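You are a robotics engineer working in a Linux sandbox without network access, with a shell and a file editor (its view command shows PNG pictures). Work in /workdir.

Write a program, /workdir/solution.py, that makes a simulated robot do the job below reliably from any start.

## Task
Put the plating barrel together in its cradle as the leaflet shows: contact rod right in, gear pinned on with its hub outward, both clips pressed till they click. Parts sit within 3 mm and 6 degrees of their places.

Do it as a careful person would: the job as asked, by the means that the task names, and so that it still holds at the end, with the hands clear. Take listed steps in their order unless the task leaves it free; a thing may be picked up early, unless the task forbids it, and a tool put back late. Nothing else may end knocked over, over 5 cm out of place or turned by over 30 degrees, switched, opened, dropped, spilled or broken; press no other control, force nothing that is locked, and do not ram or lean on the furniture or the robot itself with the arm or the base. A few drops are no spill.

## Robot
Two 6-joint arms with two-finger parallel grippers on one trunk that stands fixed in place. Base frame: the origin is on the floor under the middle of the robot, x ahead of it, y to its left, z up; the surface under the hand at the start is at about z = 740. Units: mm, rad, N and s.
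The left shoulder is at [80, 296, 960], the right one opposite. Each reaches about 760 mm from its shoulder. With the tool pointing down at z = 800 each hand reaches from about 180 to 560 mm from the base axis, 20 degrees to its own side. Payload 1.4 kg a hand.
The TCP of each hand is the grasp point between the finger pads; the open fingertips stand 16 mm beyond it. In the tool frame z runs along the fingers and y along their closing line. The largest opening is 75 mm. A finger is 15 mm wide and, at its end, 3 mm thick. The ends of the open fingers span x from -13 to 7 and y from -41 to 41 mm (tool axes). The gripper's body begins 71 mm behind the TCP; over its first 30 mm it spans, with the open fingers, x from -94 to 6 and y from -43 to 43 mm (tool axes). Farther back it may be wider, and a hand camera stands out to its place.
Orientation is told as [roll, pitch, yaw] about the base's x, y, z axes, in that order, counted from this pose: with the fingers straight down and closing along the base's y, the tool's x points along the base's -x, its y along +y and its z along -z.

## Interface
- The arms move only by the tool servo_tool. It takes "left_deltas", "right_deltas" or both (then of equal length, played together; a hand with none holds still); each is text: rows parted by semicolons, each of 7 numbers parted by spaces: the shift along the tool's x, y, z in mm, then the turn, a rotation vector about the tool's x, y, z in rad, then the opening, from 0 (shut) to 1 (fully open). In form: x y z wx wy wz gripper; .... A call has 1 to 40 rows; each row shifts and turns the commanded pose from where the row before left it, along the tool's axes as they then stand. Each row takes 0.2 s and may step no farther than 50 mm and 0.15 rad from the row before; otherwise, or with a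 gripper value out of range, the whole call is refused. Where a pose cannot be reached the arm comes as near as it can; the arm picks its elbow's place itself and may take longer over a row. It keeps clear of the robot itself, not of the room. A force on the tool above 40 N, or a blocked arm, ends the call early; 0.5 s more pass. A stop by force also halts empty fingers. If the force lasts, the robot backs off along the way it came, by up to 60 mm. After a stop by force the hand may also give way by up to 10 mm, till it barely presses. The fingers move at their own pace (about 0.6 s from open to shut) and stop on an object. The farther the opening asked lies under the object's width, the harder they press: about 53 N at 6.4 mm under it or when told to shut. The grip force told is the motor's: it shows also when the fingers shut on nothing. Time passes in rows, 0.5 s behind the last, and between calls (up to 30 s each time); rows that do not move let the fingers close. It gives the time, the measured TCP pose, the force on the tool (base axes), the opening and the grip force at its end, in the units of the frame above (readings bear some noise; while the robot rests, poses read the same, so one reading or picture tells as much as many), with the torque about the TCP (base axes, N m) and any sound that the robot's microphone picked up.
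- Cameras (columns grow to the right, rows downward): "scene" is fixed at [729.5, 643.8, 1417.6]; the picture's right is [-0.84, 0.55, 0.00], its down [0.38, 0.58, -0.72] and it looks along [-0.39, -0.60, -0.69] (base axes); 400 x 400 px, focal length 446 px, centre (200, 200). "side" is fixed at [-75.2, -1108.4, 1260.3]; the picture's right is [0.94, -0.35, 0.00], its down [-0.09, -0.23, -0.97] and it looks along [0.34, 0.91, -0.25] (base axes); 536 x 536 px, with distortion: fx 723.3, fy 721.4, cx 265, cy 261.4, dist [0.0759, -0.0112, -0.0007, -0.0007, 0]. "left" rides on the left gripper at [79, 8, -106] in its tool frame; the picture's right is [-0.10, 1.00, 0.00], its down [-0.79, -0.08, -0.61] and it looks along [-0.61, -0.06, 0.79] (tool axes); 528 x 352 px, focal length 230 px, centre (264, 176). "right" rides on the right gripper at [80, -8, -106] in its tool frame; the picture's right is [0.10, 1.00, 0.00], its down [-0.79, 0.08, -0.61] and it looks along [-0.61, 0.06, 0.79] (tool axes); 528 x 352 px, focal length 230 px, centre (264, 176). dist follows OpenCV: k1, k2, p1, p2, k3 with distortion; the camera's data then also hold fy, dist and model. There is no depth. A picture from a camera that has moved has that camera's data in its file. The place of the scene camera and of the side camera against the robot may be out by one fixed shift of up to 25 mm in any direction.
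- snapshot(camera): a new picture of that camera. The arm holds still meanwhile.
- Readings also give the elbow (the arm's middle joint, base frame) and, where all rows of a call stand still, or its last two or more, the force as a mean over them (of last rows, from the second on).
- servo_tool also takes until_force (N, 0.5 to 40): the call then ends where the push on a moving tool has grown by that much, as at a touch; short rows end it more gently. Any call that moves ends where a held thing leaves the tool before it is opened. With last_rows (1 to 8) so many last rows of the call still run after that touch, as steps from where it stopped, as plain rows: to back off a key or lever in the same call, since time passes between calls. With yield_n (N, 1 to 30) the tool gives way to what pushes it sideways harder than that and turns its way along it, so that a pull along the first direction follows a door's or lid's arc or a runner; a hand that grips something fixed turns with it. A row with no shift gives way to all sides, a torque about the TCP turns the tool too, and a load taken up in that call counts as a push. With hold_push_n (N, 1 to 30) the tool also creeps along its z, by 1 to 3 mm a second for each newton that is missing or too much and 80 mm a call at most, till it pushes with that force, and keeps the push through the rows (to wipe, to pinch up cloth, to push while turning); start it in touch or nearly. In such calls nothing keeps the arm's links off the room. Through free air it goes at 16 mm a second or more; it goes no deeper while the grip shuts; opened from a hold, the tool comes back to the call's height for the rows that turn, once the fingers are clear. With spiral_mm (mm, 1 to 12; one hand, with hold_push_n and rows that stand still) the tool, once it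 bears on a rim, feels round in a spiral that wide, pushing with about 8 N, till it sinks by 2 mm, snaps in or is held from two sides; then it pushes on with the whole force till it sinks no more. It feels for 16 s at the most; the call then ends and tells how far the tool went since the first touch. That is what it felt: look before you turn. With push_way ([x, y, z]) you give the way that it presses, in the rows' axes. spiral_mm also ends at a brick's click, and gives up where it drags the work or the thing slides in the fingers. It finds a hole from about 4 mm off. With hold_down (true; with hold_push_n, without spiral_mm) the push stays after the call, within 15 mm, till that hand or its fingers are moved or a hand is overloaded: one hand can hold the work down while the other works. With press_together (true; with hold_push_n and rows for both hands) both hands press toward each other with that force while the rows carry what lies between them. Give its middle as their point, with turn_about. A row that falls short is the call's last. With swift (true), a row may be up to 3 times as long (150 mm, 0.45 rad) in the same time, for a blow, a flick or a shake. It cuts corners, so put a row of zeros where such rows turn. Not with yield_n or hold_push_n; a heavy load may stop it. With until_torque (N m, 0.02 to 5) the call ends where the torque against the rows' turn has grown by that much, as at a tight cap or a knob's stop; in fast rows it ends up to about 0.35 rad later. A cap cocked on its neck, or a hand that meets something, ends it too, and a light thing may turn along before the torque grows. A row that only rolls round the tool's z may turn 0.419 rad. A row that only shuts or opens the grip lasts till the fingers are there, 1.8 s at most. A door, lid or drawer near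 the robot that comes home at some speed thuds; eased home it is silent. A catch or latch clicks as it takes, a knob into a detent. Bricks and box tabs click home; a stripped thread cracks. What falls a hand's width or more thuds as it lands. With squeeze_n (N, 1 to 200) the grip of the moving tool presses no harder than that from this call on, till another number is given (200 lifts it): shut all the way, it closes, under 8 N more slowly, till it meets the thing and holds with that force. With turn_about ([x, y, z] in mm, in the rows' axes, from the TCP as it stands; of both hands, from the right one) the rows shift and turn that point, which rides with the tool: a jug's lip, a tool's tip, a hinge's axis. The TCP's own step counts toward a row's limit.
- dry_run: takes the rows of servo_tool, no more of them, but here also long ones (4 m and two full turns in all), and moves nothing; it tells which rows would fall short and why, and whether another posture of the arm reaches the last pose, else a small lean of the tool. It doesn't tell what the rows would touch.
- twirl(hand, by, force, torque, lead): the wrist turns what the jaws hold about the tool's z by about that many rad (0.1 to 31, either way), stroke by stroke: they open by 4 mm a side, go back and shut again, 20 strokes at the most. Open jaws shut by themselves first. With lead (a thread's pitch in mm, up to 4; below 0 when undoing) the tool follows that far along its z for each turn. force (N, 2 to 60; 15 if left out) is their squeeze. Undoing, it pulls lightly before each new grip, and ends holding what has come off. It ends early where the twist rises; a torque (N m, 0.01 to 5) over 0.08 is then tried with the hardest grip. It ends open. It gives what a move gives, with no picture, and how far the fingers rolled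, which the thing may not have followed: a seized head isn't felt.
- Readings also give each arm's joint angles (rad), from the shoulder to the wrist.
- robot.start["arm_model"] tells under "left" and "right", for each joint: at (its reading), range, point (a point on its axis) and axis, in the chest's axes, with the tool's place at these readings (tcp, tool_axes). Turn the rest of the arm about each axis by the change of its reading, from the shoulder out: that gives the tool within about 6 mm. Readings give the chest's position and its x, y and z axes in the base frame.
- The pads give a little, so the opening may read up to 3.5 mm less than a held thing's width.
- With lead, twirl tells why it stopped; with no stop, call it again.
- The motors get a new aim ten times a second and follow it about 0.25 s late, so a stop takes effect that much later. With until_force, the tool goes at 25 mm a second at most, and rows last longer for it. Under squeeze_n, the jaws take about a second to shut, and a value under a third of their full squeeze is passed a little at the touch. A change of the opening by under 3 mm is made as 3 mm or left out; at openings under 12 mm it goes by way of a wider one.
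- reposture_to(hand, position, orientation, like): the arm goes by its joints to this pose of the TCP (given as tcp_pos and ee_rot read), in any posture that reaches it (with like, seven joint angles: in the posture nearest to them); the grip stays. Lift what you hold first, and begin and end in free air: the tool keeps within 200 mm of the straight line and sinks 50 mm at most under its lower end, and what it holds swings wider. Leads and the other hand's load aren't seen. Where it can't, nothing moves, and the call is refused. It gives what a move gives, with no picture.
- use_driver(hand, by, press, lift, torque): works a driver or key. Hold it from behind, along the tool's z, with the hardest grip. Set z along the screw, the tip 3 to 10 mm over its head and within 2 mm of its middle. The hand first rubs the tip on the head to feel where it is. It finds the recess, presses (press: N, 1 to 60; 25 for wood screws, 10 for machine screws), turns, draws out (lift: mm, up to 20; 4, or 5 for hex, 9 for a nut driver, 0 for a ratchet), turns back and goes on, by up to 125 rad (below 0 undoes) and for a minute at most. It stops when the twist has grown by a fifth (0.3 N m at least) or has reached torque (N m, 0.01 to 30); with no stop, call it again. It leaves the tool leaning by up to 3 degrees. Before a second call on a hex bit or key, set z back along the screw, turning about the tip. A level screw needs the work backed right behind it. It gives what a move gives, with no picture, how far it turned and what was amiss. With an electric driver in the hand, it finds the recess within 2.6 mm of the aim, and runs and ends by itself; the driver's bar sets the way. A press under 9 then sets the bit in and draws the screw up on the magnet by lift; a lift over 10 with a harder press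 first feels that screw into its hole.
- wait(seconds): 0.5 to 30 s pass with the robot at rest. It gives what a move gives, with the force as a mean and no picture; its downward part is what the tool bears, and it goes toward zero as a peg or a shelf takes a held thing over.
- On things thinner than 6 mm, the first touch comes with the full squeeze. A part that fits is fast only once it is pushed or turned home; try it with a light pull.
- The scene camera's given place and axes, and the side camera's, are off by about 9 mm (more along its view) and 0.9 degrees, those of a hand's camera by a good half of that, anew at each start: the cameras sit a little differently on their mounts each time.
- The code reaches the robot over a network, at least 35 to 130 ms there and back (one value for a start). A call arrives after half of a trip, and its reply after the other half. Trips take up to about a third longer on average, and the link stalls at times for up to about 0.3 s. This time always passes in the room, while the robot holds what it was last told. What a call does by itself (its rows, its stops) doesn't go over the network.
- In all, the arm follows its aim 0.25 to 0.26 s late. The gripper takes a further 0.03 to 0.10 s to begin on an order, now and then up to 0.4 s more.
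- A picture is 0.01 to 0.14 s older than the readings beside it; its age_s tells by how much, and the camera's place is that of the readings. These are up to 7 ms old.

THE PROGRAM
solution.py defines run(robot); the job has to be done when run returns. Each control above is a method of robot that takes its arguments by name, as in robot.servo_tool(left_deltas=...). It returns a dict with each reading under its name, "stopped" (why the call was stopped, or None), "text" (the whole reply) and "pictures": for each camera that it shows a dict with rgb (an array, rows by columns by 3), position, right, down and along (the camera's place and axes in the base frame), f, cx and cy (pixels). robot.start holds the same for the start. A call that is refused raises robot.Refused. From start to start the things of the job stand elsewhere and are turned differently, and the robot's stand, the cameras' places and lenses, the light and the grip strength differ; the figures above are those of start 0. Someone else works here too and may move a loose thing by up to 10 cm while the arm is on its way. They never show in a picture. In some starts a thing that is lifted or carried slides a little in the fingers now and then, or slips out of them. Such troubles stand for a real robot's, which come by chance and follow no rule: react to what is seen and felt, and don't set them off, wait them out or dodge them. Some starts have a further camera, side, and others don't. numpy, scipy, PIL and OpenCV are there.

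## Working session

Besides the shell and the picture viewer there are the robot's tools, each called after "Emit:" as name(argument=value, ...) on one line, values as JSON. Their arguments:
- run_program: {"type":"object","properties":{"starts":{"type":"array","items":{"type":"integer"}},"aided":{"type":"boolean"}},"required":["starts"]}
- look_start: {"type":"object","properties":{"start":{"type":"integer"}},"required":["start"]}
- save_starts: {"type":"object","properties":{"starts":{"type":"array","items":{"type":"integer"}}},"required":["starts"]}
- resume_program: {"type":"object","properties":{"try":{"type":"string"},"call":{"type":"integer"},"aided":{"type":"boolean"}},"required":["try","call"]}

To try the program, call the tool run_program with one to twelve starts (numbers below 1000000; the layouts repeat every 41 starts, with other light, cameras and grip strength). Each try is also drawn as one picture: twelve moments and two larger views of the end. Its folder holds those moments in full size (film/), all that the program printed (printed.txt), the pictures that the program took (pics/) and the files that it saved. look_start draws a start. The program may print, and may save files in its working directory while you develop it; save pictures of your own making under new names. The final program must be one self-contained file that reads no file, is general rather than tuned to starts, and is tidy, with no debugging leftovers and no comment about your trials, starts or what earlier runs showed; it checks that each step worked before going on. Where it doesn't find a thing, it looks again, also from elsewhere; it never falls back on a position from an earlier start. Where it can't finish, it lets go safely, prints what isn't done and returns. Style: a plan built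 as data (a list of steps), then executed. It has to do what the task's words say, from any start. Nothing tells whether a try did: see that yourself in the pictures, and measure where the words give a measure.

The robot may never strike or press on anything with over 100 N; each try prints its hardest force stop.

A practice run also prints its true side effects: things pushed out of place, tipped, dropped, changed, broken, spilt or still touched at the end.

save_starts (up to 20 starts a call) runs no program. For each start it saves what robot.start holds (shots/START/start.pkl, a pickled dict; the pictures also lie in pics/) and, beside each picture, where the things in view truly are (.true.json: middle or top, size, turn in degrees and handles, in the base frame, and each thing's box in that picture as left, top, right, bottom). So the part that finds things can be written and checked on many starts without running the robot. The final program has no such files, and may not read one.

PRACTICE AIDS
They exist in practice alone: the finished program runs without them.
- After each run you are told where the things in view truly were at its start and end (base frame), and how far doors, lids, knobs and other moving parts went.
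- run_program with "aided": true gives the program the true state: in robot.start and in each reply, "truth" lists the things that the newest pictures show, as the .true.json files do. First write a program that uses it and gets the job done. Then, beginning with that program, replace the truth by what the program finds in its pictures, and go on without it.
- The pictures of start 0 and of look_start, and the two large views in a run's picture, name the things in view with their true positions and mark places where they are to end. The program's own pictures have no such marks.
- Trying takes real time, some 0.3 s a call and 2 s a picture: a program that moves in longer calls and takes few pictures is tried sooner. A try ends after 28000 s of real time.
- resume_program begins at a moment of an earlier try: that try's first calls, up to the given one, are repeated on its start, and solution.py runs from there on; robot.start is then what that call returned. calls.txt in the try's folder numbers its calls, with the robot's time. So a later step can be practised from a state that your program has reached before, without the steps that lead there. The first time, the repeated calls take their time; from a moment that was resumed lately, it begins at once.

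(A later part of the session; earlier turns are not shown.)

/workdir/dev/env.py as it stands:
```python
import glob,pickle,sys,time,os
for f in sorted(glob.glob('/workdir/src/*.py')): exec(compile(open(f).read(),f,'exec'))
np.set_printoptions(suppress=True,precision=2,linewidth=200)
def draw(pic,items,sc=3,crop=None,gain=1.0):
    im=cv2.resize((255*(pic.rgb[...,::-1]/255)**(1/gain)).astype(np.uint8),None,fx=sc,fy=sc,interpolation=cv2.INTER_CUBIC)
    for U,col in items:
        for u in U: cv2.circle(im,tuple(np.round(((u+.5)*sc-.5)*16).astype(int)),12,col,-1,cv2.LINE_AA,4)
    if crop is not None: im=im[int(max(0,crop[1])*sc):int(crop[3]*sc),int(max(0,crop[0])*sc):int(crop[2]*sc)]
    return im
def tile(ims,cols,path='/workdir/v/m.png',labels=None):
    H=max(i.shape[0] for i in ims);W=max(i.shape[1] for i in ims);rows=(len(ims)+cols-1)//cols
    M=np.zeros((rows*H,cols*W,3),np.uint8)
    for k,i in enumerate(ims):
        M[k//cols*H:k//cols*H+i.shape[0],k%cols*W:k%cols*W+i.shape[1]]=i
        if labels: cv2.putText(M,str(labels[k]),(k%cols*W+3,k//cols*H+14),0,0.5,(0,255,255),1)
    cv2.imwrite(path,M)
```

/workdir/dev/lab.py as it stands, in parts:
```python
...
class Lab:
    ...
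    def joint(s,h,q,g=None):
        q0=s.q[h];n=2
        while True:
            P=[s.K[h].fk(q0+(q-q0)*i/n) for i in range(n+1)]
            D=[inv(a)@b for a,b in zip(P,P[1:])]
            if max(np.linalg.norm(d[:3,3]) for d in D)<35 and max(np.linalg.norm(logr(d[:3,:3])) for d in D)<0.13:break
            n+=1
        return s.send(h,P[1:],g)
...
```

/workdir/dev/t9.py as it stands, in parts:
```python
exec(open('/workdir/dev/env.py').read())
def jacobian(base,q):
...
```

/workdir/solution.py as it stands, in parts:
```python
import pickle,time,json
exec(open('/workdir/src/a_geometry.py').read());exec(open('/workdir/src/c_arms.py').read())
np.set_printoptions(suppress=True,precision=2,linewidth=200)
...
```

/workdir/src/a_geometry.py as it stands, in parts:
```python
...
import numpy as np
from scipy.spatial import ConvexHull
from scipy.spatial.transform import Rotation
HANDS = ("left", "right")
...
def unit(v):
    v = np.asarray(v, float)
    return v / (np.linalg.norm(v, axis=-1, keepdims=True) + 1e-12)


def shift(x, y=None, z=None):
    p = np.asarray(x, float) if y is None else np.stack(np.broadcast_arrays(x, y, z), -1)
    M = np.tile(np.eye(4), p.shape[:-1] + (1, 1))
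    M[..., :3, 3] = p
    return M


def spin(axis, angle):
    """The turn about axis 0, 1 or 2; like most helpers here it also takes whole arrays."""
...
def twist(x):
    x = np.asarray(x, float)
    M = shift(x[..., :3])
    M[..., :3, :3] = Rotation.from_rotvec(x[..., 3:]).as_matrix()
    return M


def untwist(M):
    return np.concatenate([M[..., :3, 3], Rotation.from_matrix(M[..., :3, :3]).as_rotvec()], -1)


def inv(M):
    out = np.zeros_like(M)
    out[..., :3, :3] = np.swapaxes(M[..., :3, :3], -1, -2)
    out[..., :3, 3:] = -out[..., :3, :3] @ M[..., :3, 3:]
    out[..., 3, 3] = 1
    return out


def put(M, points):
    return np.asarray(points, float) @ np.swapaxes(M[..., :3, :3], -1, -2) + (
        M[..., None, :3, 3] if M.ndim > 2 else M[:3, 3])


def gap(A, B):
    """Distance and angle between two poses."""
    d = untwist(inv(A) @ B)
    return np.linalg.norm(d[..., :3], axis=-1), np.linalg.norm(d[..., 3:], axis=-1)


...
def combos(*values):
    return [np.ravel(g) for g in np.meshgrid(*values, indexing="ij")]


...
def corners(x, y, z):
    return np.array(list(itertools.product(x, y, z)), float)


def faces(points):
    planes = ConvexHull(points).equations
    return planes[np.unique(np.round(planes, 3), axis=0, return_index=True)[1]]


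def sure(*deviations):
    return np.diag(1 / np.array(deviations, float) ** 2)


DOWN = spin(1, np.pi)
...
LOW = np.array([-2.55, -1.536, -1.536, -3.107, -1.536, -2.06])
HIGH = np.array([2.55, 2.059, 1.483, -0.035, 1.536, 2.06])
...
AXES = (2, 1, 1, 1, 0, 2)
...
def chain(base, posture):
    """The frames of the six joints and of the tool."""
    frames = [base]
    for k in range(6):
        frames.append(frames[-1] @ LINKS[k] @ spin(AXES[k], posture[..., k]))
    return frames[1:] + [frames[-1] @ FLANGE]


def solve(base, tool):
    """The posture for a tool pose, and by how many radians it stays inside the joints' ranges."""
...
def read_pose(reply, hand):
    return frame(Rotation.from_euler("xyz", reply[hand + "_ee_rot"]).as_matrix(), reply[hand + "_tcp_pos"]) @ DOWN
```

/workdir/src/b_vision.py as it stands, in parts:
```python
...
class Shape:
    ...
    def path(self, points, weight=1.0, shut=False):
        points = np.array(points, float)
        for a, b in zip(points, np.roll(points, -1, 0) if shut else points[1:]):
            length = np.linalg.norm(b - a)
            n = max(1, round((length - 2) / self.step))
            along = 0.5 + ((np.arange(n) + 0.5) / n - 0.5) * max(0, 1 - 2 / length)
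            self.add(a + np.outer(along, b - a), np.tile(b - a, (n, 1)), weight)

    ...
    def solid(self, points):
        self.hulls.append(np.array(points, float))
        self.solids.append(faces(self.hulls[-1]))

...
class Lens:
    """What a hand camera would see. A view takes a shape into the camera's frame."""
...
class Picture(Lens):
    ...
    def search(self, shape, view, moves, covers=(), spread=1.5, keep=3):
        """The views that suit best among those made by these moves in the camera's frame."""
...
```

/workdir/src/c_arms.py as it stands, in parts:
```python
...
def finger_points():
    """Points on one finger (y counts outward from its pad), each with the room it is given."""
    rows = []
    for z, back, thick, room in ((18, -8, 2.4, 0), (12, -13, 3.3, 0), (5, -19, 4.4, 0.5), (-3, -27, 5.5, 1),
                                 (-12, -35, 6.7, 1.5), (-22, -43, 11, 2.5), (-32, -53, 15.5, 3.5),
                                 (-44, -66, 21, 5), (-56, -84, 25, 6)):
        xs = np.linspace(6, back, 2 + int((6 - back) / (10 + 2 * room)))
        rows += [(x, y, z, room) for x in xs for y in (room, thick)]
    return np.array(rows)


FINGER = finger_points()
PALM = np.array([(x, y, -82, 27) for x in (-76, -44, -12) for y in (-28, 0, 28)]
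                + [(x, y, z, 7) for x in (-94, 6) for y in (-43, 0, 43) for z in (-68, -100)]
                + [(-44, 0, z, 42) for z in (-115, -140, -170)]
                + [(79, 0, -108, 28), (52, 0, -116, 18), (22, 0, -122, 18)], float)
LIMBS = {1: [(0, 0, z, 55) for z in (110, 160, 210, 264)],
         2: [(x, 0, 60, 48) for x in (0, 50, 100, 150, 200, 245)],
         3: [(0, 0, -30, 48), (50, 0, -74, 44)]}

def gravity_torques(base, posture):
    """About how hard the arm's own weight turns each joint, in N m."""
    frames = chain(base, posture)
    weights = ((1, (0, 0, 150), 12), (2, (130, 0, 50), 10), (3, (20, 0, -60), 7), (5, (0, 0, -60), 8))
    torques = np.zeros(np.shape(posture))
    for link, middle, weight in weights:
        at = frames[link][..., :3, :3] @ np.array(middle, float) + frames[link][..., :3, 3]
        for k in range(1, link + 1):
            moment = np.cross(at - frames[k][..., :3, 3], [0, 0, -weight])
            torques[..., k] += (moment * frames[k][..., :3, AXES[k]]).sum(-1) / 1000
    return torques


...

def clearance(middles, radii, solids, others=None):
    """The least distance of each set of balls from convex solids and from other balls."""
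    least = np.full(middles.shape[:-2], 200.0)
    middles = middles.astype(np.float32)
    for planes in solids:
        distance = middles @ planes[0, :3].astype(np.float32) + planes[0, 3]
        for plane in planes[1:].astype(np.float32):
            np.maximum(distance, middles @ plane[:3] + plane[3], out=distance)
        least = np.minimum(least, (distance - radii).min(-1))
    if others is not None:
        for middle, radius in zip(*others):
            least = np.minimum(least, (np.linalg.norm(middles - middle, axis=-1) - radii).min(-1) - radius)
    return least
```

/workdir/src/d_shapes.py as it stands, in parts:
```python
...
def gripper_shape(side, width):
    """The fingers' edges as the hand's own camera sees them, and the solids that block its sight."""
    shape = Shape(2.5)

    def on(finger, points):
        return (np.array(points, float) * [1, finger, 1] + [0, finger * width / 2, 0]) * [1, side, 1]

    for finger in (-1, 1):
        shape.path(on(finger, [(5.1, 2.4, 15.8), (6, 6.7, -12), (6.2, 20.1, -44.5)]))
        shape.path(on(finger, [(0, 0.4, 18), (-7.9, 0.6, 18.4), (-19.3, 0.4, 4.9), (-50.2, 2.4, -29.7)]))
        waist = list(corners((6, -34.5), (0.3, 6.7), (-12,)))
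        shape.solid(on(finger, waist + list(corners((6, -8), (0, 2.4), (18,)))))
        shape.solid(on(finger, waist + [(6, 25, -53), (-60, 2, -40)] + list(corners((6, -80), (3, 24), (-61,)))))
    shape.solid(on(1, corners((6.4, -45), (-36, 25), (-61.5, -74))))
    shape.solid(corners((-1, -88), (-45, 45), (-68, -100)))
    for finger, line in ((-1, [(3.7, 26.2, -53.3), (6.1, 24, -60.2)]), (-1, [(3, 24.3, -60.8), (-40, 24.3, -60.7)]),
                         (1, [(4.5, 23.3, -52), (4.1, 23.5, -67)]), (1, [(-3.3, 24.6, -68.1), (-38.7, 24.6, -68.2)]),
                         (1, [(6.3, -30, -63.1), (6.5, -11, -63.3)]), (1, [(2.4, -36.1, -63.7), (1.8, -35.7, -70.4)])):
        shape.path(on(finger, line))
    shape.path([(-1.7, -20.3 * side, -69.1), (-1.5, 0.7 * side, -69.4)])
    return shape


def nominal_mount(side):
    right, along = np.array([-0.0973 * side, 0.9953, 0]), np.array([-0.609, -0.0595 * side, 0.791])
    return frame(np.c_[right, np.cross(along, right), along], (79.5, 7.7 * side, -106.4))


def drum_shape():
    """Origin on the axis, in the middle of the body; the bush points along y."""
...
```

```bash
cd /workdir; python - <<'EOF'
exec(open('/workdir/dev/env.py').read())
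t=twist([1.4,0,-1.8,0.0073,-0.0037,0])
for f,pts in((1,[(5.1,2.4,15.8),(6,6.7,-12),(6.2,20.1,-44.5),(0,0.4,18),(-7.9,0.6,18.4),(-19.3,0.4,4.9),(-50.2,2.4,-29.7)]),):
    print(put(t,np.array(pts)+[0,37.5,0])-[0,37.5,0]);print(put(t,np.array(pts)*[1,-1,1]-[0,37.5,0])+[0,37.5,0])
EOF
python - <<'EOF'
s=open('/workdir/src/c_arms.py').read()
a=s.index('def gravity_torques');b=s.index('def clearance')
s=s[:a]+'''def gravity_loads(base, posture):
    """About how far the arm's own weight bends each joint, or takes up its play, from -1 to 1."""
    frames = chain(base, posture)
    torques = np.zeros(np.shape(posture))
    for link, middle, weight in ((1, (0, 0, 150), 12), (2, (130, 0, 50), 10), (3, (20, 0, -60), 7), (5, (0, 0, -60), 8)):
        at = frames[link][..., :3, :3] @ np.array(middle, float) + frames[link][..., :3, 3]
        for k in range(1, link + 1):
            moment = np.cross(at - frames[k][..., :3, 3], [0, 0, -weight])
            torques[..., k] += (moment * frames[k][..., :3, AXES[k]]).sum(-1) / 1000
    return np.tanh(torques / [1, 20, 12, 0.3, 0.2, 1])


class Arm:
    """One arm: what it reads, what it was told, and where that truly puts its tool."""

    DOUBT = np.array([5, 3, 3, 0.005, 0.012, 0.003] + [0.04] * 6 + [1e-5, 0.02, 0.02, 0.005, 0.006, 1e-5])

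    def __init__(self, hand, start):
        self.hand = hand
        self.side = 1 if hand == "left" else -1
        axis = np.add(start["chest position"], start["arm_model"][hand]["point"][0])
        self.base = shift(axis[0], axis[1], start["chest position"][2])
        self.errors = np.zeros(18)
        self.mount = nominal_mount(self.side)
        self.friction = np.array([1, 4, 2, 10, 10, 10]) / 1000
        self.bias = np.zeros(6)
        self.opening = 75.0
        self.load = None
        self.read(start)
        self.told = self.home = self.posture

    def read(self, reply):
        self.posture = solve(self.base, read_pose(reply, self.hand))[0]
        self.width = reply[self.hand + "_gripper_width"]
        self.force = np.array(reply.get(self.hand + "_mean force", reply[self.hand + "_force"]))

    def frames(self, posture, errors=None):
        """The true frames; the errors are those of the stand, of the joints' zeros and of the joints' give."""
        e = self.errors if errors is None else errors
        return chain(self.base @ twist(e[:6]), posture + e[6:12] + e[12:] * gravity_loads(self.base, posture))

    def tool(self):
        return self.frames(self.posture)[-1]

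    def reach(self, tool):
        """The readings at which the tool truly has this pose, and their room to the joints' ends."""
        e = self.errors
        true, room = solve(self.base @ twist(e[:6]), tool)
        posture = true - e[6:12]
        posture = posture - e[12:] * gravity_loads(self.base, posture)
        return posture, np.minimum(room, np.minimum(posture - LOW, HIGH - posture).min(-1))

    def jacobian(self, point):
        """How a point that rides with the tool moves (in m) and turns for each joint."""
        frames = self.frames(self.posture)
        axes = np.array([frames[k][:3, AXES[k]] for k in range(6)])
        return np.c_[np.cross(axes, point - np.array(frames[:6])[:, :3, 3]) / 1000, axes]

    def balls(self, posture, width, load=None):
        """Balls that fill the arm, the hand and its load: middles and radii."""
        frames = self.frames(posture)
        fingers = [FINGER * [1, s, 1, 1] + [0, s * width / 2, 0, 0] for s in (1, -1)]
        groups = [(frames[k], np.array(rows, float)) for k, rows in LIMBS.items()]
        groups.append((frames[-1], np.vstack([PALM, *fingers] + ([] if load is None else [load]))))
        return (np.concatenate([put(M, rows[:, :3]) for M, rows in groups], -2),
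                np.concatenate([rows[:, 3] for _, rows in groups]))


'''+s[b:]
s=s.replace("rows += [(x, y, z, room) for x in xs for y in (room, thick)]","rows += [(x + 1.4, y, z - 1.8, room) for x in xs for y in (room, thick)]")
open('/workdir/src/c_arms.py','w').write(s)
s=open('/workdir/src/d_shapes.py').read()
s=s.replace('''        return (np.array(points, float) * [1, finger, 1] + [0, finger * width / 2, 0]) * [1, side, 1]
''','''        points = np.array(points, float) * [1, finger, 1] + [0, finger * width / 2, 0]
        return put(twist([1.4, 0, -1.8, 0.0073, -0.0037, 0]), points) * [1, side, 1]
''').replace("shape.path([(-1.7, -20.3 * side, -69.1), (-1.5, 0.7 * side, -69.4)])","shape.path(on(1, [(-1.7, -20.3 - width / 2, -69.1), (-1.5, 0.7 - width / 2, -69.4)]))").replace("shape.solid(corners((-1, -88), (-45, 45), (-68, -100)))","shape.solid(corners((0.7, -87), (-45, 45), (-70, -100)))")
open('/workdir/src/d_shapes.py','w').write(s)
EOF
cat > src/e_motion.py <<'EOF'
# ---------------------------------------------------------------- moving

class Trouble(Exception):
    """A step did not come off."""


def ease(n):
    """Fractions of a way, for n rows that start and end softly."""
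    t = np.arange(1, n + 1) / n
    return t * t * (3 - 2 * t)


def thread(corners_, fractions):
    """Postures along a way of straight pieces in joint space."""
    corners_ = np.array(corners_)
    ends = np.r_[0, np.cumsum(np.linalg.norm(np.diff(corners_, axis=0) * [3, 3, 2.5, 1.5, 1.3, 1], axis=1) + 1e-9)]
    return np.stack([np.interp(fractions * ends[-1], ends, column) for column in corners_.T], -1)


class Mover:
    """Moves the arms between the obstacles that are known."""

    STIFFNESS = np.array([80, 80, 80, 10, 10, 10.0])

    def __init__(self, robot):
        self.robot = robot
        self.arms = {hand: Arm(hand, robot.start) for hand in HANDS}
        self.random = np.random.default_rng(0)
        self.solids = {"robot": [faces(corners((-70, 175), (-440, 440), (790, 850))),
                                 faces(corners((-110, 10), (-60, 60), (790, 1700)))]}
        self.heard = ""

    def other(self, arm):
        return self.arms["right" if arm.hand == "left" else "left"]

    def room(self, arm, postures, width, load=None, ignore=()):
        """How far the arm stays from everything, in each of these postures."""
        other = self.other(arm)
        middles, radii = other.balls(other.posture, other.opening)
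        big = (radii > 15) | (np.arange(len(radii)) % 9 == 0)
        solids = [planes for name, some in self.solids.items() if name not in ignore for planes in some]
        return clearance(*arm.balls(postures, width, load), solids, (middles[big], np.maximum(radii[big], 20)))

    def send(self, arm, postures, **options):
        """Command these postures, one a row. False if the robot stopped short."""
        for first in range(0, len(postures), 40):
            some = postures[first:first + 40]
            poses = chain(arm.base, np.vstack([arm.told, some]))[-1]
            rows = np.c_[untwist(inv(poses[:-1]) @ poses[1:]), np.full(len(some), arm.opening / 75)]
            text = ";".join(" ".join(f"{value:.6f}" for value in row) for row in rows)
            reply = self.robot.servo_tool(**{arm.hand + "_deltas": text}, **options)
            for each in self.arms.values():
                each.read(reply)
            self.heard += reply["text"]
            if reply["stopped"] or "out of reach" in reply["text"]:
                arm.told = arm.posture
                return False
            arm.told = some[-1]
        return True

    def follow(self, arm, postures, rest=2, push=0.0, learn=True):
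        """Go through these postures, leading each joint by its friction, and by push where a force is wanted."""
        lead, before, leads = arm.told - arm.posture - arm.bias, arm.posture, []
        for posture in postures:
            lead = np.clip(lead + (posture - before) * arm.friction / 0.001, -arm.friction, arm.friction)
            leads.append(lead)
            before = posture
        told = np.vstack([arm.told, np.clip(postures + leads + arm.bias + push, LOW + 0.01, HIGH - 0.01)])
        poses = chain(arm.base, told)[-1]
        far, turn = gap(poses[:-1], poses[1:])
        pieces = np.ceil(np.maximum(far / 44, turn / 0.135) + 1e-9).astype(int)
        rows = [a + (b - a) * (k + 1) / n for a, b, n in zip(told, told[1:], pieces) for k in range(n)]
        done = self.send(arm, np.array(rows + rows[-1:] * rest))
        if done and learn:
            sliding = np.sign(lead) * (np.abs(lead) >= arm.friction)
            miss = np.clip(postures[-1] - arm.posture, -0.008, 0.008) * np.abs(sliding)
            arm.friction = np.clip(arm.friction + 0.15 * miss * sliding, 0.0005, 0.035)
            arm.bias = arm.bias + 0.3 * miss
        return done

    def glide(self, arm, tool, pace=12.0, **options):
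        """Take the tool straight to a pose, by about pace mm a row."""
        start = arm.tool()
        far, turn = gap(start, tool)
        way = start @ twist(np.outer(ease(2 + int(max(far, turn * 250) / pace)), untwist(inv(start) @ tool)))
        postures, room = arm.reach(way)
        if room.min() < 0.012:
            raise Trouble("the way leads out of reach")
        return self.follow(arm, postures, **options)

    def route(self, arm, goal, margin=25.0):
        """A way to a posture that keeps the margin wherever its two ends allow."""
        def room(postures):
            return self.room(arm, postures, max(arm.opening, arm.width), arm.load)

        ends = np.array([arm.posture, goal])
        tools = arm.frames(ends)[-1]
        at_ends = np.minimum(room(ends), margin) - 2
        lifted = []
        for end, tool in zip(ends, tools):
            postures, reach = arm.reach(shift(0, 0, np.arange(0, 200, 35)) @ tool)
            lifted.append([end] + [p for p, r in zip(postures[1:], reach[1:]) if r > 0.05])
        for attempt in range(250):
            if attempt < 6:
                via = [some[min(attempt, len(some) - 1)] for some in lifted]
            else:
                first, last = (some[self.random.integers(len(some))] for some in lifted)
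                high = [p + self.random.normal(size=6) * 0.003 * attempt for p in (first, last)]
                for posture, tuck in zip(high, self.random.uniform(0, 1, 2)):
                    posture[1:4] += tuck * (np.array([-0.2, 0.0, -0.8]) - posture[1:4])
                via = [first, *np.clip(high, LOW + 0.08, HIGH - 0.08), last]
            way = [ends[0], *via, goal]
            postures = thread(way, np.linspace(0, 1, 70))
            distance, turn = gap(arm.frames(postures)[-1][:, None], tools)
            allowed = np.minimum(margin, (at_ends + 0.12 * np.maximum(distance, 100 * turn)).min(1))
            if (room(postures) >= allowed).all() and (postures[:, 2] > -1.1).all():
                return way
        raise Trouble("no free way for the %s arm" % arm.hand)

    def travel(self, arm, goal, margin=25.0):
        way = self.route(arm, goal, margin)
        poses = chain(arm.base, thread(way, np.linspace(0, 1, 41)))[-1]
        far, turn = gap(poses[:-1], poses[1:])
        if not self.follow(arm, thread(way, ease(3 + int(np.maximum(far / 32, turn / 0.11).sum())))):
            raise Trouble("the %s arm was stopped on its way" % arm.hand)

    def grip(self, arm, opening, **options):
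        arm.opening = float(np.clip(opening, 0, 75))
        self.send(arm, np.array([arm.told] * 2), **options)
EOF
cat > src/f_sight.py <<'EOF'
# ---------------------------------------------------------------- looking

TABLE = 740.0
DRUM = drum_shape()
HERE = np.eye(4)


class Sight:
    """A picture of a hand camera, with the posture in which it was taken."""

    def __init__(self, arm, data):
        self.arm, self.posture, self.width = arm, arm.posture, arm.width
        self.picture = Picture(data)
        self.gripper = gripper_shape(arm.side, arm.width)
        self.drum = None

    @property
    def camera(self):
        return self.arm.frames(self.posture)[-1] @ self.arm.mount

    def covers(self, *things):
        """The hand and other things (shape, pose) as blocks to this camera's sight."""
        back = inv(self.camera)
        return [(self.gripper, inv(self.arm.mount), 1.5)] + [(shape, back @ pose, 1.0) for shape, pose in things]


class Looker(Mover):
    """Finds the drum, and by it the errors of the arms and of their cameras."""

    def __init__(self, robot):
        super().__init__(robot)
        self.lens = Lens(robot.start["pictures"]["left"])
        self.sights = [Sight(arm, robot.start["pictures"][hand]) for hand, arm in self.arms.items()]
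        self.drum = None
        self.solids["table"] = [np.array([[0, 0, 1, -TABLE]])]
        self.solids["unknown"] = [np.array([[0, 0, 1, -TABLE - 130]]), np.array([[-0.8, 0, 0.6, -30]])]

    def snap(self, arm):
        return Sight(arm, self.robot.snapshot(camera=arm.hand)["pictures"][arm.hand])

    def vantages(self, arm, target, distances, margin, count=1500):
        """Free postures in which the hand's camera has the target clear of the fingers, and the camera's poses."""
        draw = self.random.uniform
        turns = (spin(2, draw(-np.pi, np.pi, count)) @ spin(0, self.random.normal(0, 0.35, count))
                 @ spin(1, draw(-0.9, 0.7, count)) @ DOWN @ arm.mount)
        rays = unit(np.c_[draw(-0.25, 0.25, count), draw(-0.42, -0.2, count), np.ones(count)])
        turns[:, :3, 3] = target
        cameras = turns @ shift(-rays * draw(*distances, (count, 1)))
        postures, reach = arm.reach(cameras @ inv(arm.mount))
        good = reach > 0.12
        good[good] = self.room(arm, postures[good], max(arm.opening, arm.width), arm.load) > margin
        return postures[good], cameras[good]

    def seat_camera(self, arm):
        """Where the camera sits on the hand, from the fingers in its pictures."""
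        sights = [s for s in self.sights if s.arm is arm and s.width > 74]
        edges = gripper_shape(arm.side, 75)
        edges.solids = []
        nominal = inv(nominal_mount(arm.side))
        moves = shift(*combos(np.arange(-12, 12.1, 1.5), np.arange(-12, 12.1, 1.5), np.arange(-21, 22, 3)))
        guesses = [inv(arm.mount)] + sights[-1].picture.search(edges, nominal, moves, keep=2)
        fits = [Fit(edges, [(s.picture, HERE, ()) for s in sights], guess, nominal, sure(8, 8, 8, 0.008, 0.008, 0.008))
                for guess in guesses]
        arm.mount = inv(max(fits, key=lambda fit: fit.quality).pose)

    def hunt(self, sight, shape, pose, reach, covers, prior):
        """Fit a shape that may lie up to reach mm from the pose, across the line of sight."""
        view = inv(sight.camera) @ pose
        middle = view[:3, 3]
        step = np.linalg.norm(middle) / 90
        across = np.arange(-np.ceil(reach / step), np.ceil(reach / step) + 1) * step
        x, y, z, roll = combos(across, across, (-0.35 * reach, 0, 0.35 * reach), np.linspace(-1, 1, 5) * reach / 500)
        moves = shift(middle + np.c_[x, y, 0 * x] + np.outer(z, unit(middle))) @ spin(2, roll) @ shift(-middle)
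        guesses = [view] + sight.picture.search(shape, view, moves, covers, 2.5)
        return max((Fit(shape, [(sight.picture, HERE, covers)], guess, view, prior, (4, 2.5, 1.5, 1, 0.7, 0.5))
                    for guess in guesses), key=lambda fit: fit.quality * min(1, fit.amount / 100))

    def spot_drum(self, sight, places, reach):
        fit = max((self.hunt(sight, DRUM, place, reach, sight.covers(), sure(*[reach] * 3, *[reach / 600] * 3))
                   for place in places), key=lambda fit: fit.quality * min(1, fit.amount / 100))
        if fit.quality > 0.37 and fit.amount > 100:
            sight.drum = fit
        return sight.drum

    def calibrate(self):
        """The drum's place and the arms' errors that best explain all sights of the drum."""
        groups = []
        for arm in self.arms.values():
            seen = [s for s in self.sights if s.arm is arm and s.drum]
            spread = [np.linalg.inv(s.drum.information + sure(*[9] * 3, *[0.05] * 3))
                      + np.diag(np.square([0.4] * 3 + [0.002] * 3)) for s in seen]
            groups.append((arm, np.array([s.posture for s in seen]), np.array([s.drum.pose for s in seen]), spread))

        def unpack(x):
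            return shift(x[36], x[37], TABLE + 68) @ spin(2, x[38]), x[:36].reshape(2, 18) * Arm.DOUBT

        def misses(x):
            drum, errors = unpack(x)
            out = [x[:36]]
            for (arm, postures, views, spread), e in zip(groups, errors):
                if len(views):
                    miss = untwist(inv(arm.frames(postures, e)[-1] @ arm.mount @ views) @ drum)
                    out.append(np.linalg.solve(np.linalg.cholesky(spread), miss[..., None]).ravel())
            return np.concatenate(out)

        guess = np.r_[np.concatenate([arm.errors / Arm.DOUBT for arm in self.arms.values()]), self.drum[:2, 3], 0]
        self.drum, errors = unpack(least_squares(misses, guess, loss="soft_l1", f_scale=2.5, x_scale="jac").x)
        for arm, e in zip(self.arms.values(), errors):
            arm.errors = e
        self.solids["drum"] = [faces(put(self.drum, hull)) for hull in DRUM.hulls]

    def find_drum(self):
        places = [shift(x, y, TABLE + 68) for x in (400, 495, 590) for y in (-50, 50, 150)]
        for attempt in range(6):
            arm = self.arms[HANDS[attempt % 2]]
            postures, cameras = self.vantages(arm, (480, 50, TABLE + 68), (340, 400), 40)
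            steep = unit(cameras[:, :3, 3] - (480, 50, TABLE + 68))[:, 2]
            self.travel(arm, postures[np.argmax(steep - 0.15 * np.abs(postures - arm.posture).max(1))], 40)
            self.sights.append(self.snap(arm))
            self.seat_camera(arm)
            sight = self.sights[-1]
            if self.spot_drum(sight, places, 60):
                self.drum = sight.camera @ sight.drum.pose
                self.calibrate()
                return
            self.travel(arm, arm.home, 40)
        raise Trouble("the drum was not found")

    def learn_arm(self, arm, wanted=7):
        """Look at the drum in very different postures."""
        for attempt in range(wanted + 4):
            seen = [s.posture for s in self.sights if s.arm is arm and s.drum]
            if len(seen) >= wanted:
                break
            margin = 25 if len(seen) > 2 else 45
            postures, _ = self.vantages(arm, self.drum[:3, 3], (210, 330), margin)
            novelty = np.linalg.norm((postures[:, None] - np.array(seen or [arm.posture])) * [3, 2, 2, 1, 1.5, 0.7], axis=2)
            effort = np.abs(postures - arm.posture).max(1)
            self.travel(arm, postures[np.argmax(np.minimum(novelty.min(1), 2.2) * bool(seen) - 0.35 * effort)], margin)
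            self.sights.append(self.snap(arm))
            if not seen:
                self.seat_camera(arm)
            if self.spot_drum(self.sights[-1], [self.drum], 20 if len(seen) > 2 else 45):
                self.calibrate()
        else:
            if len(seen) < 4:
                raise Trouble("the %s camera did not show the drum" % arm.hand)
        self.seat_camera(arm)
        self.calibrate()
EOF
sed -i 's/^from scipy.spatial import ConvexHull/from scipy.optimize import least_squares\nfrom scipy.spatial import ConvexHull/' src/a_geometry.py
cat > dev/rec.py <<'EOF'
# development only: records every call
import pickle as _pk,time as _tm
np.set_printoptions(suppress=True,precision=2,linewidth=200)
class Rec:
    def __init__(s,robot):
        s._r=robot;s.start=robot.start;s.Refused=robot.Refused;s.log=[];s.notes=[];s.t=0;s.truth={};s._t(robot.start)
    def _t(s,r):
        names={t['name'] for t in r.get('truth') or []}
        for n in names:
            L=[t for t in r['truth'] if t['name']==n]
            if len(L)>=len(s.truth.get(n,[])): s.truth[n]=L
    def __getattr__(s,name):
        def call(**kw):
            r=getattr(s._r,name)(**kw);s.t=r.get('t',s.t);s._t(r)
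            k=dict(r)
            if name!='snapshot': k.pop('pictures',None)
            s.log.append((name,kw,k));return r
        return call
    def note(s,**kw): s.notes.append(dict(n=len(s.log),**kw))
    def save(s): _pk.dump(dict(start=s.start,log=s.log,notes=s.notes),open('log.pkl','wb'))
EOF
cat > dev/x2.py <<'EOF'
def run(robot):
    R=Rec(robot);C=Looker(R);t0=_tm.time()
    try:
        C.find_drum();print('drum',C.drum[:3,3],R.t)
        D=C.drum[:3,3]
        C.solids['unknown']=[np.array([[0,0,1,-830.]]),faces(np.array([(x,y,z) for x,z in((135,740),(328,1005),(420,1005),(420,740)) for y in(-300,300)])+[D[0],D[1],0])]
        for arm in C.arms.values():
            C.learn_arm(arm);C.travel(arm,arm.home)
            print(arm.hand,R.t,np.array([s.drum.quality if s.drum else 0 for s in C.sights if s.arm is arm]),arm.errors[:3],arm.errors[3:]*57,arm.friction*1000,arm.bias*1000)
            for s in C.sights:
                if s.arm is arm and s.drum: print('    ',untwist(inv(C.drum)@s.camera@s.drum.pose)*[1,1,1,57,57,57])
        print(untwist(C.drum),R.truth['barrel drum'][0]['centre'],_tm.time()-t0)
        C.solids['unknown']=C.solids['unknown'][1:]
        for n,L in R.truth.items():
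            if n not in('barrel drum','barrel leaflet'):
                for i,t in enumerate(L):
                    r=max(t['size'][:2])/2;r=(25,25) if n=='baffle plate' else (12,90) if n=='contact rod' else(r,r)
                    C.solids[n+str(i)]=[faces(corners((-r[0],r[0]),(-r[1],r[1]),(700,t['foot_top_z'][1]))+[*t['centre'][:2],0])]
        for h,names in(('left',('baffle plate','contact rod','barrel door','bush')),('right',('drive gear','lock pin','door clip','shaft'))):
            arm=C.arms[h]
            for n in names:
                c=np.array(R.truth[n][0]['centre']) if n in R.truth else C.drum[:3,3]+([0,85,0] if n=='bush' else[0,-105,0])
                Q,cam=C.vantages(arm,c,(130,200) if n in('barrel door','contact rod') else(105,150),12,6000);d=unit(cam[:,:3,3]-c)
                if not len(Q): continue
                pick=[int(d[:,2].argmin())]
                for _ in range(3): pick.append(int((d@d[pick].T).max(1).argmin()))
                for j in pick:
                    try: C.travel(arm,Q[j],15)
                    except Trouble as e: print(n,e);continue
                    s=C.snap(arm);R.note(name=n,camera=s.camera,mount=arm.mount,hand=h,drum=C.drum,truth=dict(R.truth))
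            if h=='right':
                G=shift(C.drum[:3,3]+[0,-110,70])@spin(2,np.pi/2)@spin(1,-.9)@DOWN;C.travel(arm,arm.reach(G)[0])
                for k in range(12):
                    G2=G@twist(C.random.normal(size=6)*[3,3,3,.01,.01,.01]);o=[]
                    for it in range(3):
                        C.glide(arm,G2,rest=0 if k%2 else 1);o.append(untwist(inv(G2)@arm.tool())*[1,1,1,57,57,57])
                    print(k,o[0],np.linalg.norm(np.array(o)[:,:3],axis=1))
                print(arm.friction*1000,arm.bias*1000)
                C.grip(arm,0);G=shift(*R.truth['drive gear'][0]['centre'][:2],758+16+6)@shift(0,0,40)@spin(2,.4)@spin(1,-.3)@DOWN@shift(0,20,0)
                C.travel(arm,arm.reach(G)[0],10);C.glide(arm,shift(0,0,-44)@G)
                for k in range(9):
                    C.glide(arm,shift(0,0,-46-2*k)@G,learn=False) if k==0 else C.send(arm,np.array([arm.reach(shift(0,0,-2)@arm.frames(arm.told)[-1])[0]]*4))
                    r=R.log[-1][2];print(arm.tool()[:3,3],arm.force,(arm.told-arm.posture)*1000,arm.jacobian(arm.tool()[:3,3])@np.r_[arm.force,r['right_torque']])
                    if arm.force[2]>17:break
                C.glide(arm,G,learn=False);C.grip(arm,75)
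            C.travel(arm,arm.home)
        print(R.t,_tm.time()-t0)
    finally: R.save()
EOF
cat > dev/mk.sh <<'EOF'
#!/bin/bash
# usage: mk.sh extra.py  -> dev build of solution.py
cd /workdir; cat src/*.py dev/rec.py "$@" > solution.py; python -m py_compile solution.py
EOF
chmod +x dev/mk.sh; dev/mk.sh dev/x2.py
```

```text
[[  6.44   2.28  14.31]
 [  7.44   6.79 -13.45]
 [  7.76  20.42 -45.86]
 [  1.33   0.27  16.48]
 [ -6.57   0.46  16.85]
 [-17.92   0.36   3.31]
 [-48.69   2.62 -31.39]]
[[  6.44  -2.51  13.73]
 [  7.44  -6.61 -14.1 ]
 [  7.77 -19.77 -46.7 ]
 [  1.33  -0.53  15.92]
 [ -6.57  -0.73  16.29]
 [-17.92  -0.43   2.75]
 [-48.69  -2.18 -31.98]]
```

Emit:
run_program(starts=[8,34,35,9], aided=true)

```text
start 8: the program crashed; ended at 0 s after 0 calls; force stops 0; side effects: none; picture: runs/009_start8/film.png
truly, at the start (base frame, mm): baffle plate middle [325.0, 180.0, 785.0], turned -90.0 degrees; contact rod middle [545.0, 223.0, 755.0], turned 90.0 degrees; drive gear middle [333.0, -32.0, 749.0], turned -11.0 degrees; lock pin middle [520.0, -61.0, 746.0], turned -168.0 degrees; barrel door middle [441.0, 247.0, 753.0], turned -52.0 degrees; door clip middle [291.0, -123.0, 755.0], turned 12.0 degrees; door clip middle [426.0, -236.0, 755.0], turned -84.0 degrees; barrel drum middle [445.0, 37.0, 814.0], turned -90.0 degrees
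truly, at the end (base frame, mm): baffle plate middle [325.0, 180.0, 785.0], turned -90.0 degrees; contact rod middle [545.0, 223.0, 755.0], turned 90.0 degrees; drive gear middle [333.0, -32.0, 749.0], turned -11.0 degrees; lock pin middle [520.0, -61.0, 746.0], turned -168.0 degrees; barrel door middle [441.0, 247.0, 753.0], turned -52.0 degrees; door clip middle [291.0, -123.0, 755.0], turned 12.0 degrees; door clip middle [426.0, -236.0, 755.0], turned -84.0 degrees; barrel drum middle [445.0, 37.0, 814.0], turned -90.0 degrees
Traceback (most recent call last):
  File "solution.py", line 818, in run
    C.find_drum();print('drum',C.drum[:3,3],R.t)
    ~~~~~~~~~~~^^
  File "solution.py", line 763, in find_drum
    self.travel(arm, postures[np.argmax(steep - 0.15 * np.abs(postures - arm.posture).max(1))], 40)
    ~~~~~~~~~~~^^^^^^^^^^^^^^^^^^^^^^^^^^^^^^^^^^^^^^^^^^^^^^^^^^^^^^^^^^^^^^^^^^^^^^^^^^^^^^^^^^^^
  File "solution.py", line 637, in travel
    way = self.route(arm, goal, margin)
  File "solution.py", line 630, in route
    distance, turn = gap(arm.frames(postures)[-1][:, None], tools)
                     ~~~^^^^^^^^^^^^^^^^^^^^^^^^^^^^^^^^^^^^^^^^^^
  File "solution.py", line 70, in gap
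    d = untwist(inv(A) @ B)
  File "solution.py", line 52, in untwist
    return np.concatenate([M[..., :3, 3], Rotation.from_matrix(M[..., :3, :3]).as_rotvec()], -1)
                                          ~~~~~~~~~~~~~~~~~~~~^^^^^^^^^^^^^^^^
  File "scipy/spatial/transform/_rotation.pyx", line 1128, in scipy.spatial.transform._rotation.Rotation.from_matrix
ValueError: Expected `matrix` to have shape (3, 3) or (N, 3, 3), got (70, 2, 3, 3)

start 34: the program crashed; ended at 0 s after 0 calls; force stops 0; side effects: none; picture: runs/009_start34/film.png
truly, at the start (base frame, mm): baffle plate middle [375.0, 130.0, 785.0], turned -90.0 degrees; contact rod middle [595.0, 174.0, 755.0], turned 90.0 degrees; drive gear middle [360.0, -187.0, 749.0], turned 52.0 degrees; lock pin middle [507.0, -314.0, 746.0], turned 111.0 degrees; barrel door middle [363.0, -22.0, 753.0], turned -80.0 degrees; door clip middle [504.0, -238.0, 755.0], turned -28.0 degrees; door clip middle [446.0, -209.0, 755.0], turned -163.0 degrees
truly, at the end (base frame, mm): baffle plate middle [375.0, 130.0, 785.0], turned -90.0 degrees; contact rod middle [595.0, 174.0, 755.0], turned 90.0 degrees; drive gear middle [360.0, -187.0, 749.0], turned 52.0 degrees; lock pin middle [507.0, -314.0, 746.0], turned 111.0 degrees; barrel door middle [363.0, -22.0, 753.0], turned -80.0 degrees; door clip middle [504.0, -238.0, 755.0], turned -28.0 degrees; door clip middle [446.0, -209.0, 755.0], turned -163.0 degrees
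Traceback (most recent call last):
  File "solution.py", line 818, in run
    C.find_drum();print('drum',C.drum[:3,3],R.t)
    ~~~~~~~~~~~^^
  File "solution.py", line 763, in find_drum
    self.travel(arm, postures[np.argmax(steep - 0.15 * np.abs(postures - arm.posture).max(1))], 40)
    ~~~~~~~~~~~^^^^^^^^^^^^^^^^^^^^^^^^^^^^^^^^^^^^^^^^^^^^^^^^^^^^^^^^^^^^^^^^^^^^^^^^^^^^^^^^^^^^
  File "solution.py", line 637, in travel
    way = self.route(arm, goal, margin)
  File "solution.py", line 630, in route
    distance, turn = gap(arm.frames(postures)[-1][:, None], tools)
                     ~~~^^^^^^^^^^^^^^^^^^^^^^^^^^^^^^^^^^^^^^^^^^
  File "solution.py", line 70, in gap
    d = untwist(inv(A) @ B)
  File "solution.py", line 52, in untwist
    return np.concatenate([M[..., :3, 3], Rotation.from_matrix(M[..., :3, :3]).as_rotvec()], -1)
                                          ~~~~~~~~~~~~~~~~~~~~^^^^^^^^^^^^^^^^
  File "scipy/spatial/transform/_rotation.pyx", line 1128, in scipy.spatial.transform._rotation.Rotation.from_matrix
ValueError: Expected `matrix` to have shape (3, 3) or (N, 3, 3), got (70, 2, 3, 3)

start 35: the program crashed; ended at 0 s after 0 calls; force stops 0; side effects: none; picture: runs/009_start35/film.png
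truly, at the start (base frame, mm): baffle plate middle [325.0, 130.0, 785.0], turned -90.0 degrees; contact rod middle [545.0, 174.0, 755.0], turned 90.0 degrees; drive gear middle [307.0, -205.0, 749.0], turned 152.0 degrees; lock pin middle [543.0, -46.0, 746.0], turned 122.0 degrees; barrel door middle [293.0, 27.0, 753.0], turned -85.0 degrees; door clip middle [405.0, -195.0, 755.0], turned -139.0 degrees; door clip middle [486.0, -255.0, 755.0], turned -94.0 degrees; barrel drum middle [445.0, -13.0, 814.0], turned -90.0 degrees
truly, at the end (base frame, mm): baffle plate middle [325.0, 130.0, 785.0], turned -90.0 degrees; contact rod middle [545.0, 174.0, 755.0], turned 90.0 degrees; drive gear middle [307.0, -205.0, 749.0], turned 152.0 degrees; lock pin middle [543.0, -46.0, 746.0], turned 122.0 degrees; barrel door middle [293.0, 27.0, 753.0], turned -85.0 degrees; door clip middle [405.0, -195.0, 755.0], turned -139.0 degrees; door clip middle [486.0, -255.0, 755.0], turned -94.0 degrees; barrel drum middle [445.0, -13.0, 814.0], turned -90.0 degrees
Traceback (most recent call last):
  File "solution.py", line 818, in run
    C.find_drum();print('drum',C.drum[:3,3],R.t)
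    ~~~~~~~~~~~^^
  File "solution.py", line 763, in find_drum
    self.travel(arm, postures[np.argmax(steep - 0.15 * np.abs(postures - arm.posture).max(1))], 40)
    ~~~~~~~~~~~^^^^^^^^^^^^^^^^^^^^^^^^^^^^^^^^^^^^^^^^^^^^^^^^^^^^^^^^^^^^^^^^^^^^^^^^^^^^^^^^^^^^
  File "solution.py", line 637, in travel
    way = self.route(arm, goal, margin)
  File "solution.py", line 630, in route
    distance, turn = gap(arm.frames(postures)[-1][:, None], tools)
                     ~~~^^^^^^^^^^^^^^^^^^^^^^^^^^^^^^^^^^^^^^^^^^
  File "solution.py", line 70, in gap
    d = untwist(inv(A) @ B)
  File "solution.py", line 52, in untwist
    return np.concatenate([M[..., :3, 3], Rotation.from_matrix(M[..., :3, :3]).as_rotvec()], -1)
                                          ~~~~~~~~~~~~~~~~~~~~^^^^^^^^^^^^^^^^
  File "scipy/spatial/transform/_rotation.pyx", line 1128, in scipy.spatial.transform._rotation.Rotation.from_matrix
ValueError: Expected `matrix` to have shape (3, 3) or (N, 3, 3), got (70, 2, 3, 3)

start 9: the program crashed; ended at 0 s after 0 calls; force stops 0; side effects: none; picture: runs/009_start9/film.png
truly, at the start (base frame, mm): baffle plate middle [425.0, 130.0, 785.0], turned -90.0 degrees; contact rod middle [645.0, 174.0, 755.0], turned 90.0 degrees; drive gear middle [527.0, -185.0, 749.0], turned -105.0 degrees; lock pin middle [671.0, -115.0, 746.0], turned -11.0 degrees; barrel door middle [415.0, -75.0, 753.0], turned 148.0 degrees; door clip middle [616.0, -182.0, 755.0], turned 16.0 degrees; door clip middle [504.0, -295.0, 755.0], turned 174.0 degrees; barrel drum middle [545.0, -13.0, 814.0], turned -90.0 degrees
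truly, at the end (base frame, mm): baffle plate middle [425.0, 130.0, 785.0], turned -90.0 degrees; contact rod middle [645.0, 174.0, 755.0], turned 90.0 degrees; drive gear middle [527.0, -185.0, 749.0], turned -105.0 degrees; lock pin middle [671.0, -115.0, 746.0], turned -11.0 degrees; barrel door middle [415.0, -75.0, 753.0], turned 148.0 degrees; door clip middle [616.0, -182.0, 755.0], turned 16.0 degrees; door clip middle [504.0, -295.0, 755.0], turned 174.0 degrees; barrel drum middle [545.0, -13.0, 814.0], turned -90.0 degrees
Traceback (most recent call last):
  File "solution.py", line 818, in run
    C.find_drum();print('drum',C.drum[:3,3],R.t)
    ~~~~~~~~~~~^^
  File "solution.py", line 763, in find_drum
    self.travel(arm, postures[np.argmax(steep - 0.15 * np.abs(postures - arm.posture).max(1))], 40)
    ~~~~~~~~~~~^^^^^^^^^^^^^^^^^^^^^^^^^^^^^^^^^^^^^^^^^^^^^^^^^^^^^^^^^^^^^^^^^^^^^^^^^^^^^^^^^^^^
  File "solution.py", line 637, in travel
    way = self.route(arm, goal, margin)
  File "solution.py", line 630, in route
    distance, turn = gap(arm.frames(postures)[-1][:, None], tools)
                     ~~~^^^^^^^^^^^^^^^^^^^^^^^^^^^^^^^^^^^^^^^^^^
  File "solution.py", line 70, in gap
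    d = untwist(inv(A) @ B)
  File "solution.py", line 52, in untwist
    return np.concatenate([M[..., :3, 3], Rotation.from_matrix(M[..., :3, :3]).as_rotvec()], -1)
                                          ~~~~~~~~~~~~~~~~~~~~^^^^^^^^^^^^^^^^
  File "scipy/spatial/transform/_rotation.pyx", line 1128, in scipy.spatial.transform._rotation.Rotation.from_matrix
ValueError: Expected `matrix` to have shape (3, 3) or (N, 3, 3), got (70, 2, 3, 3)
```

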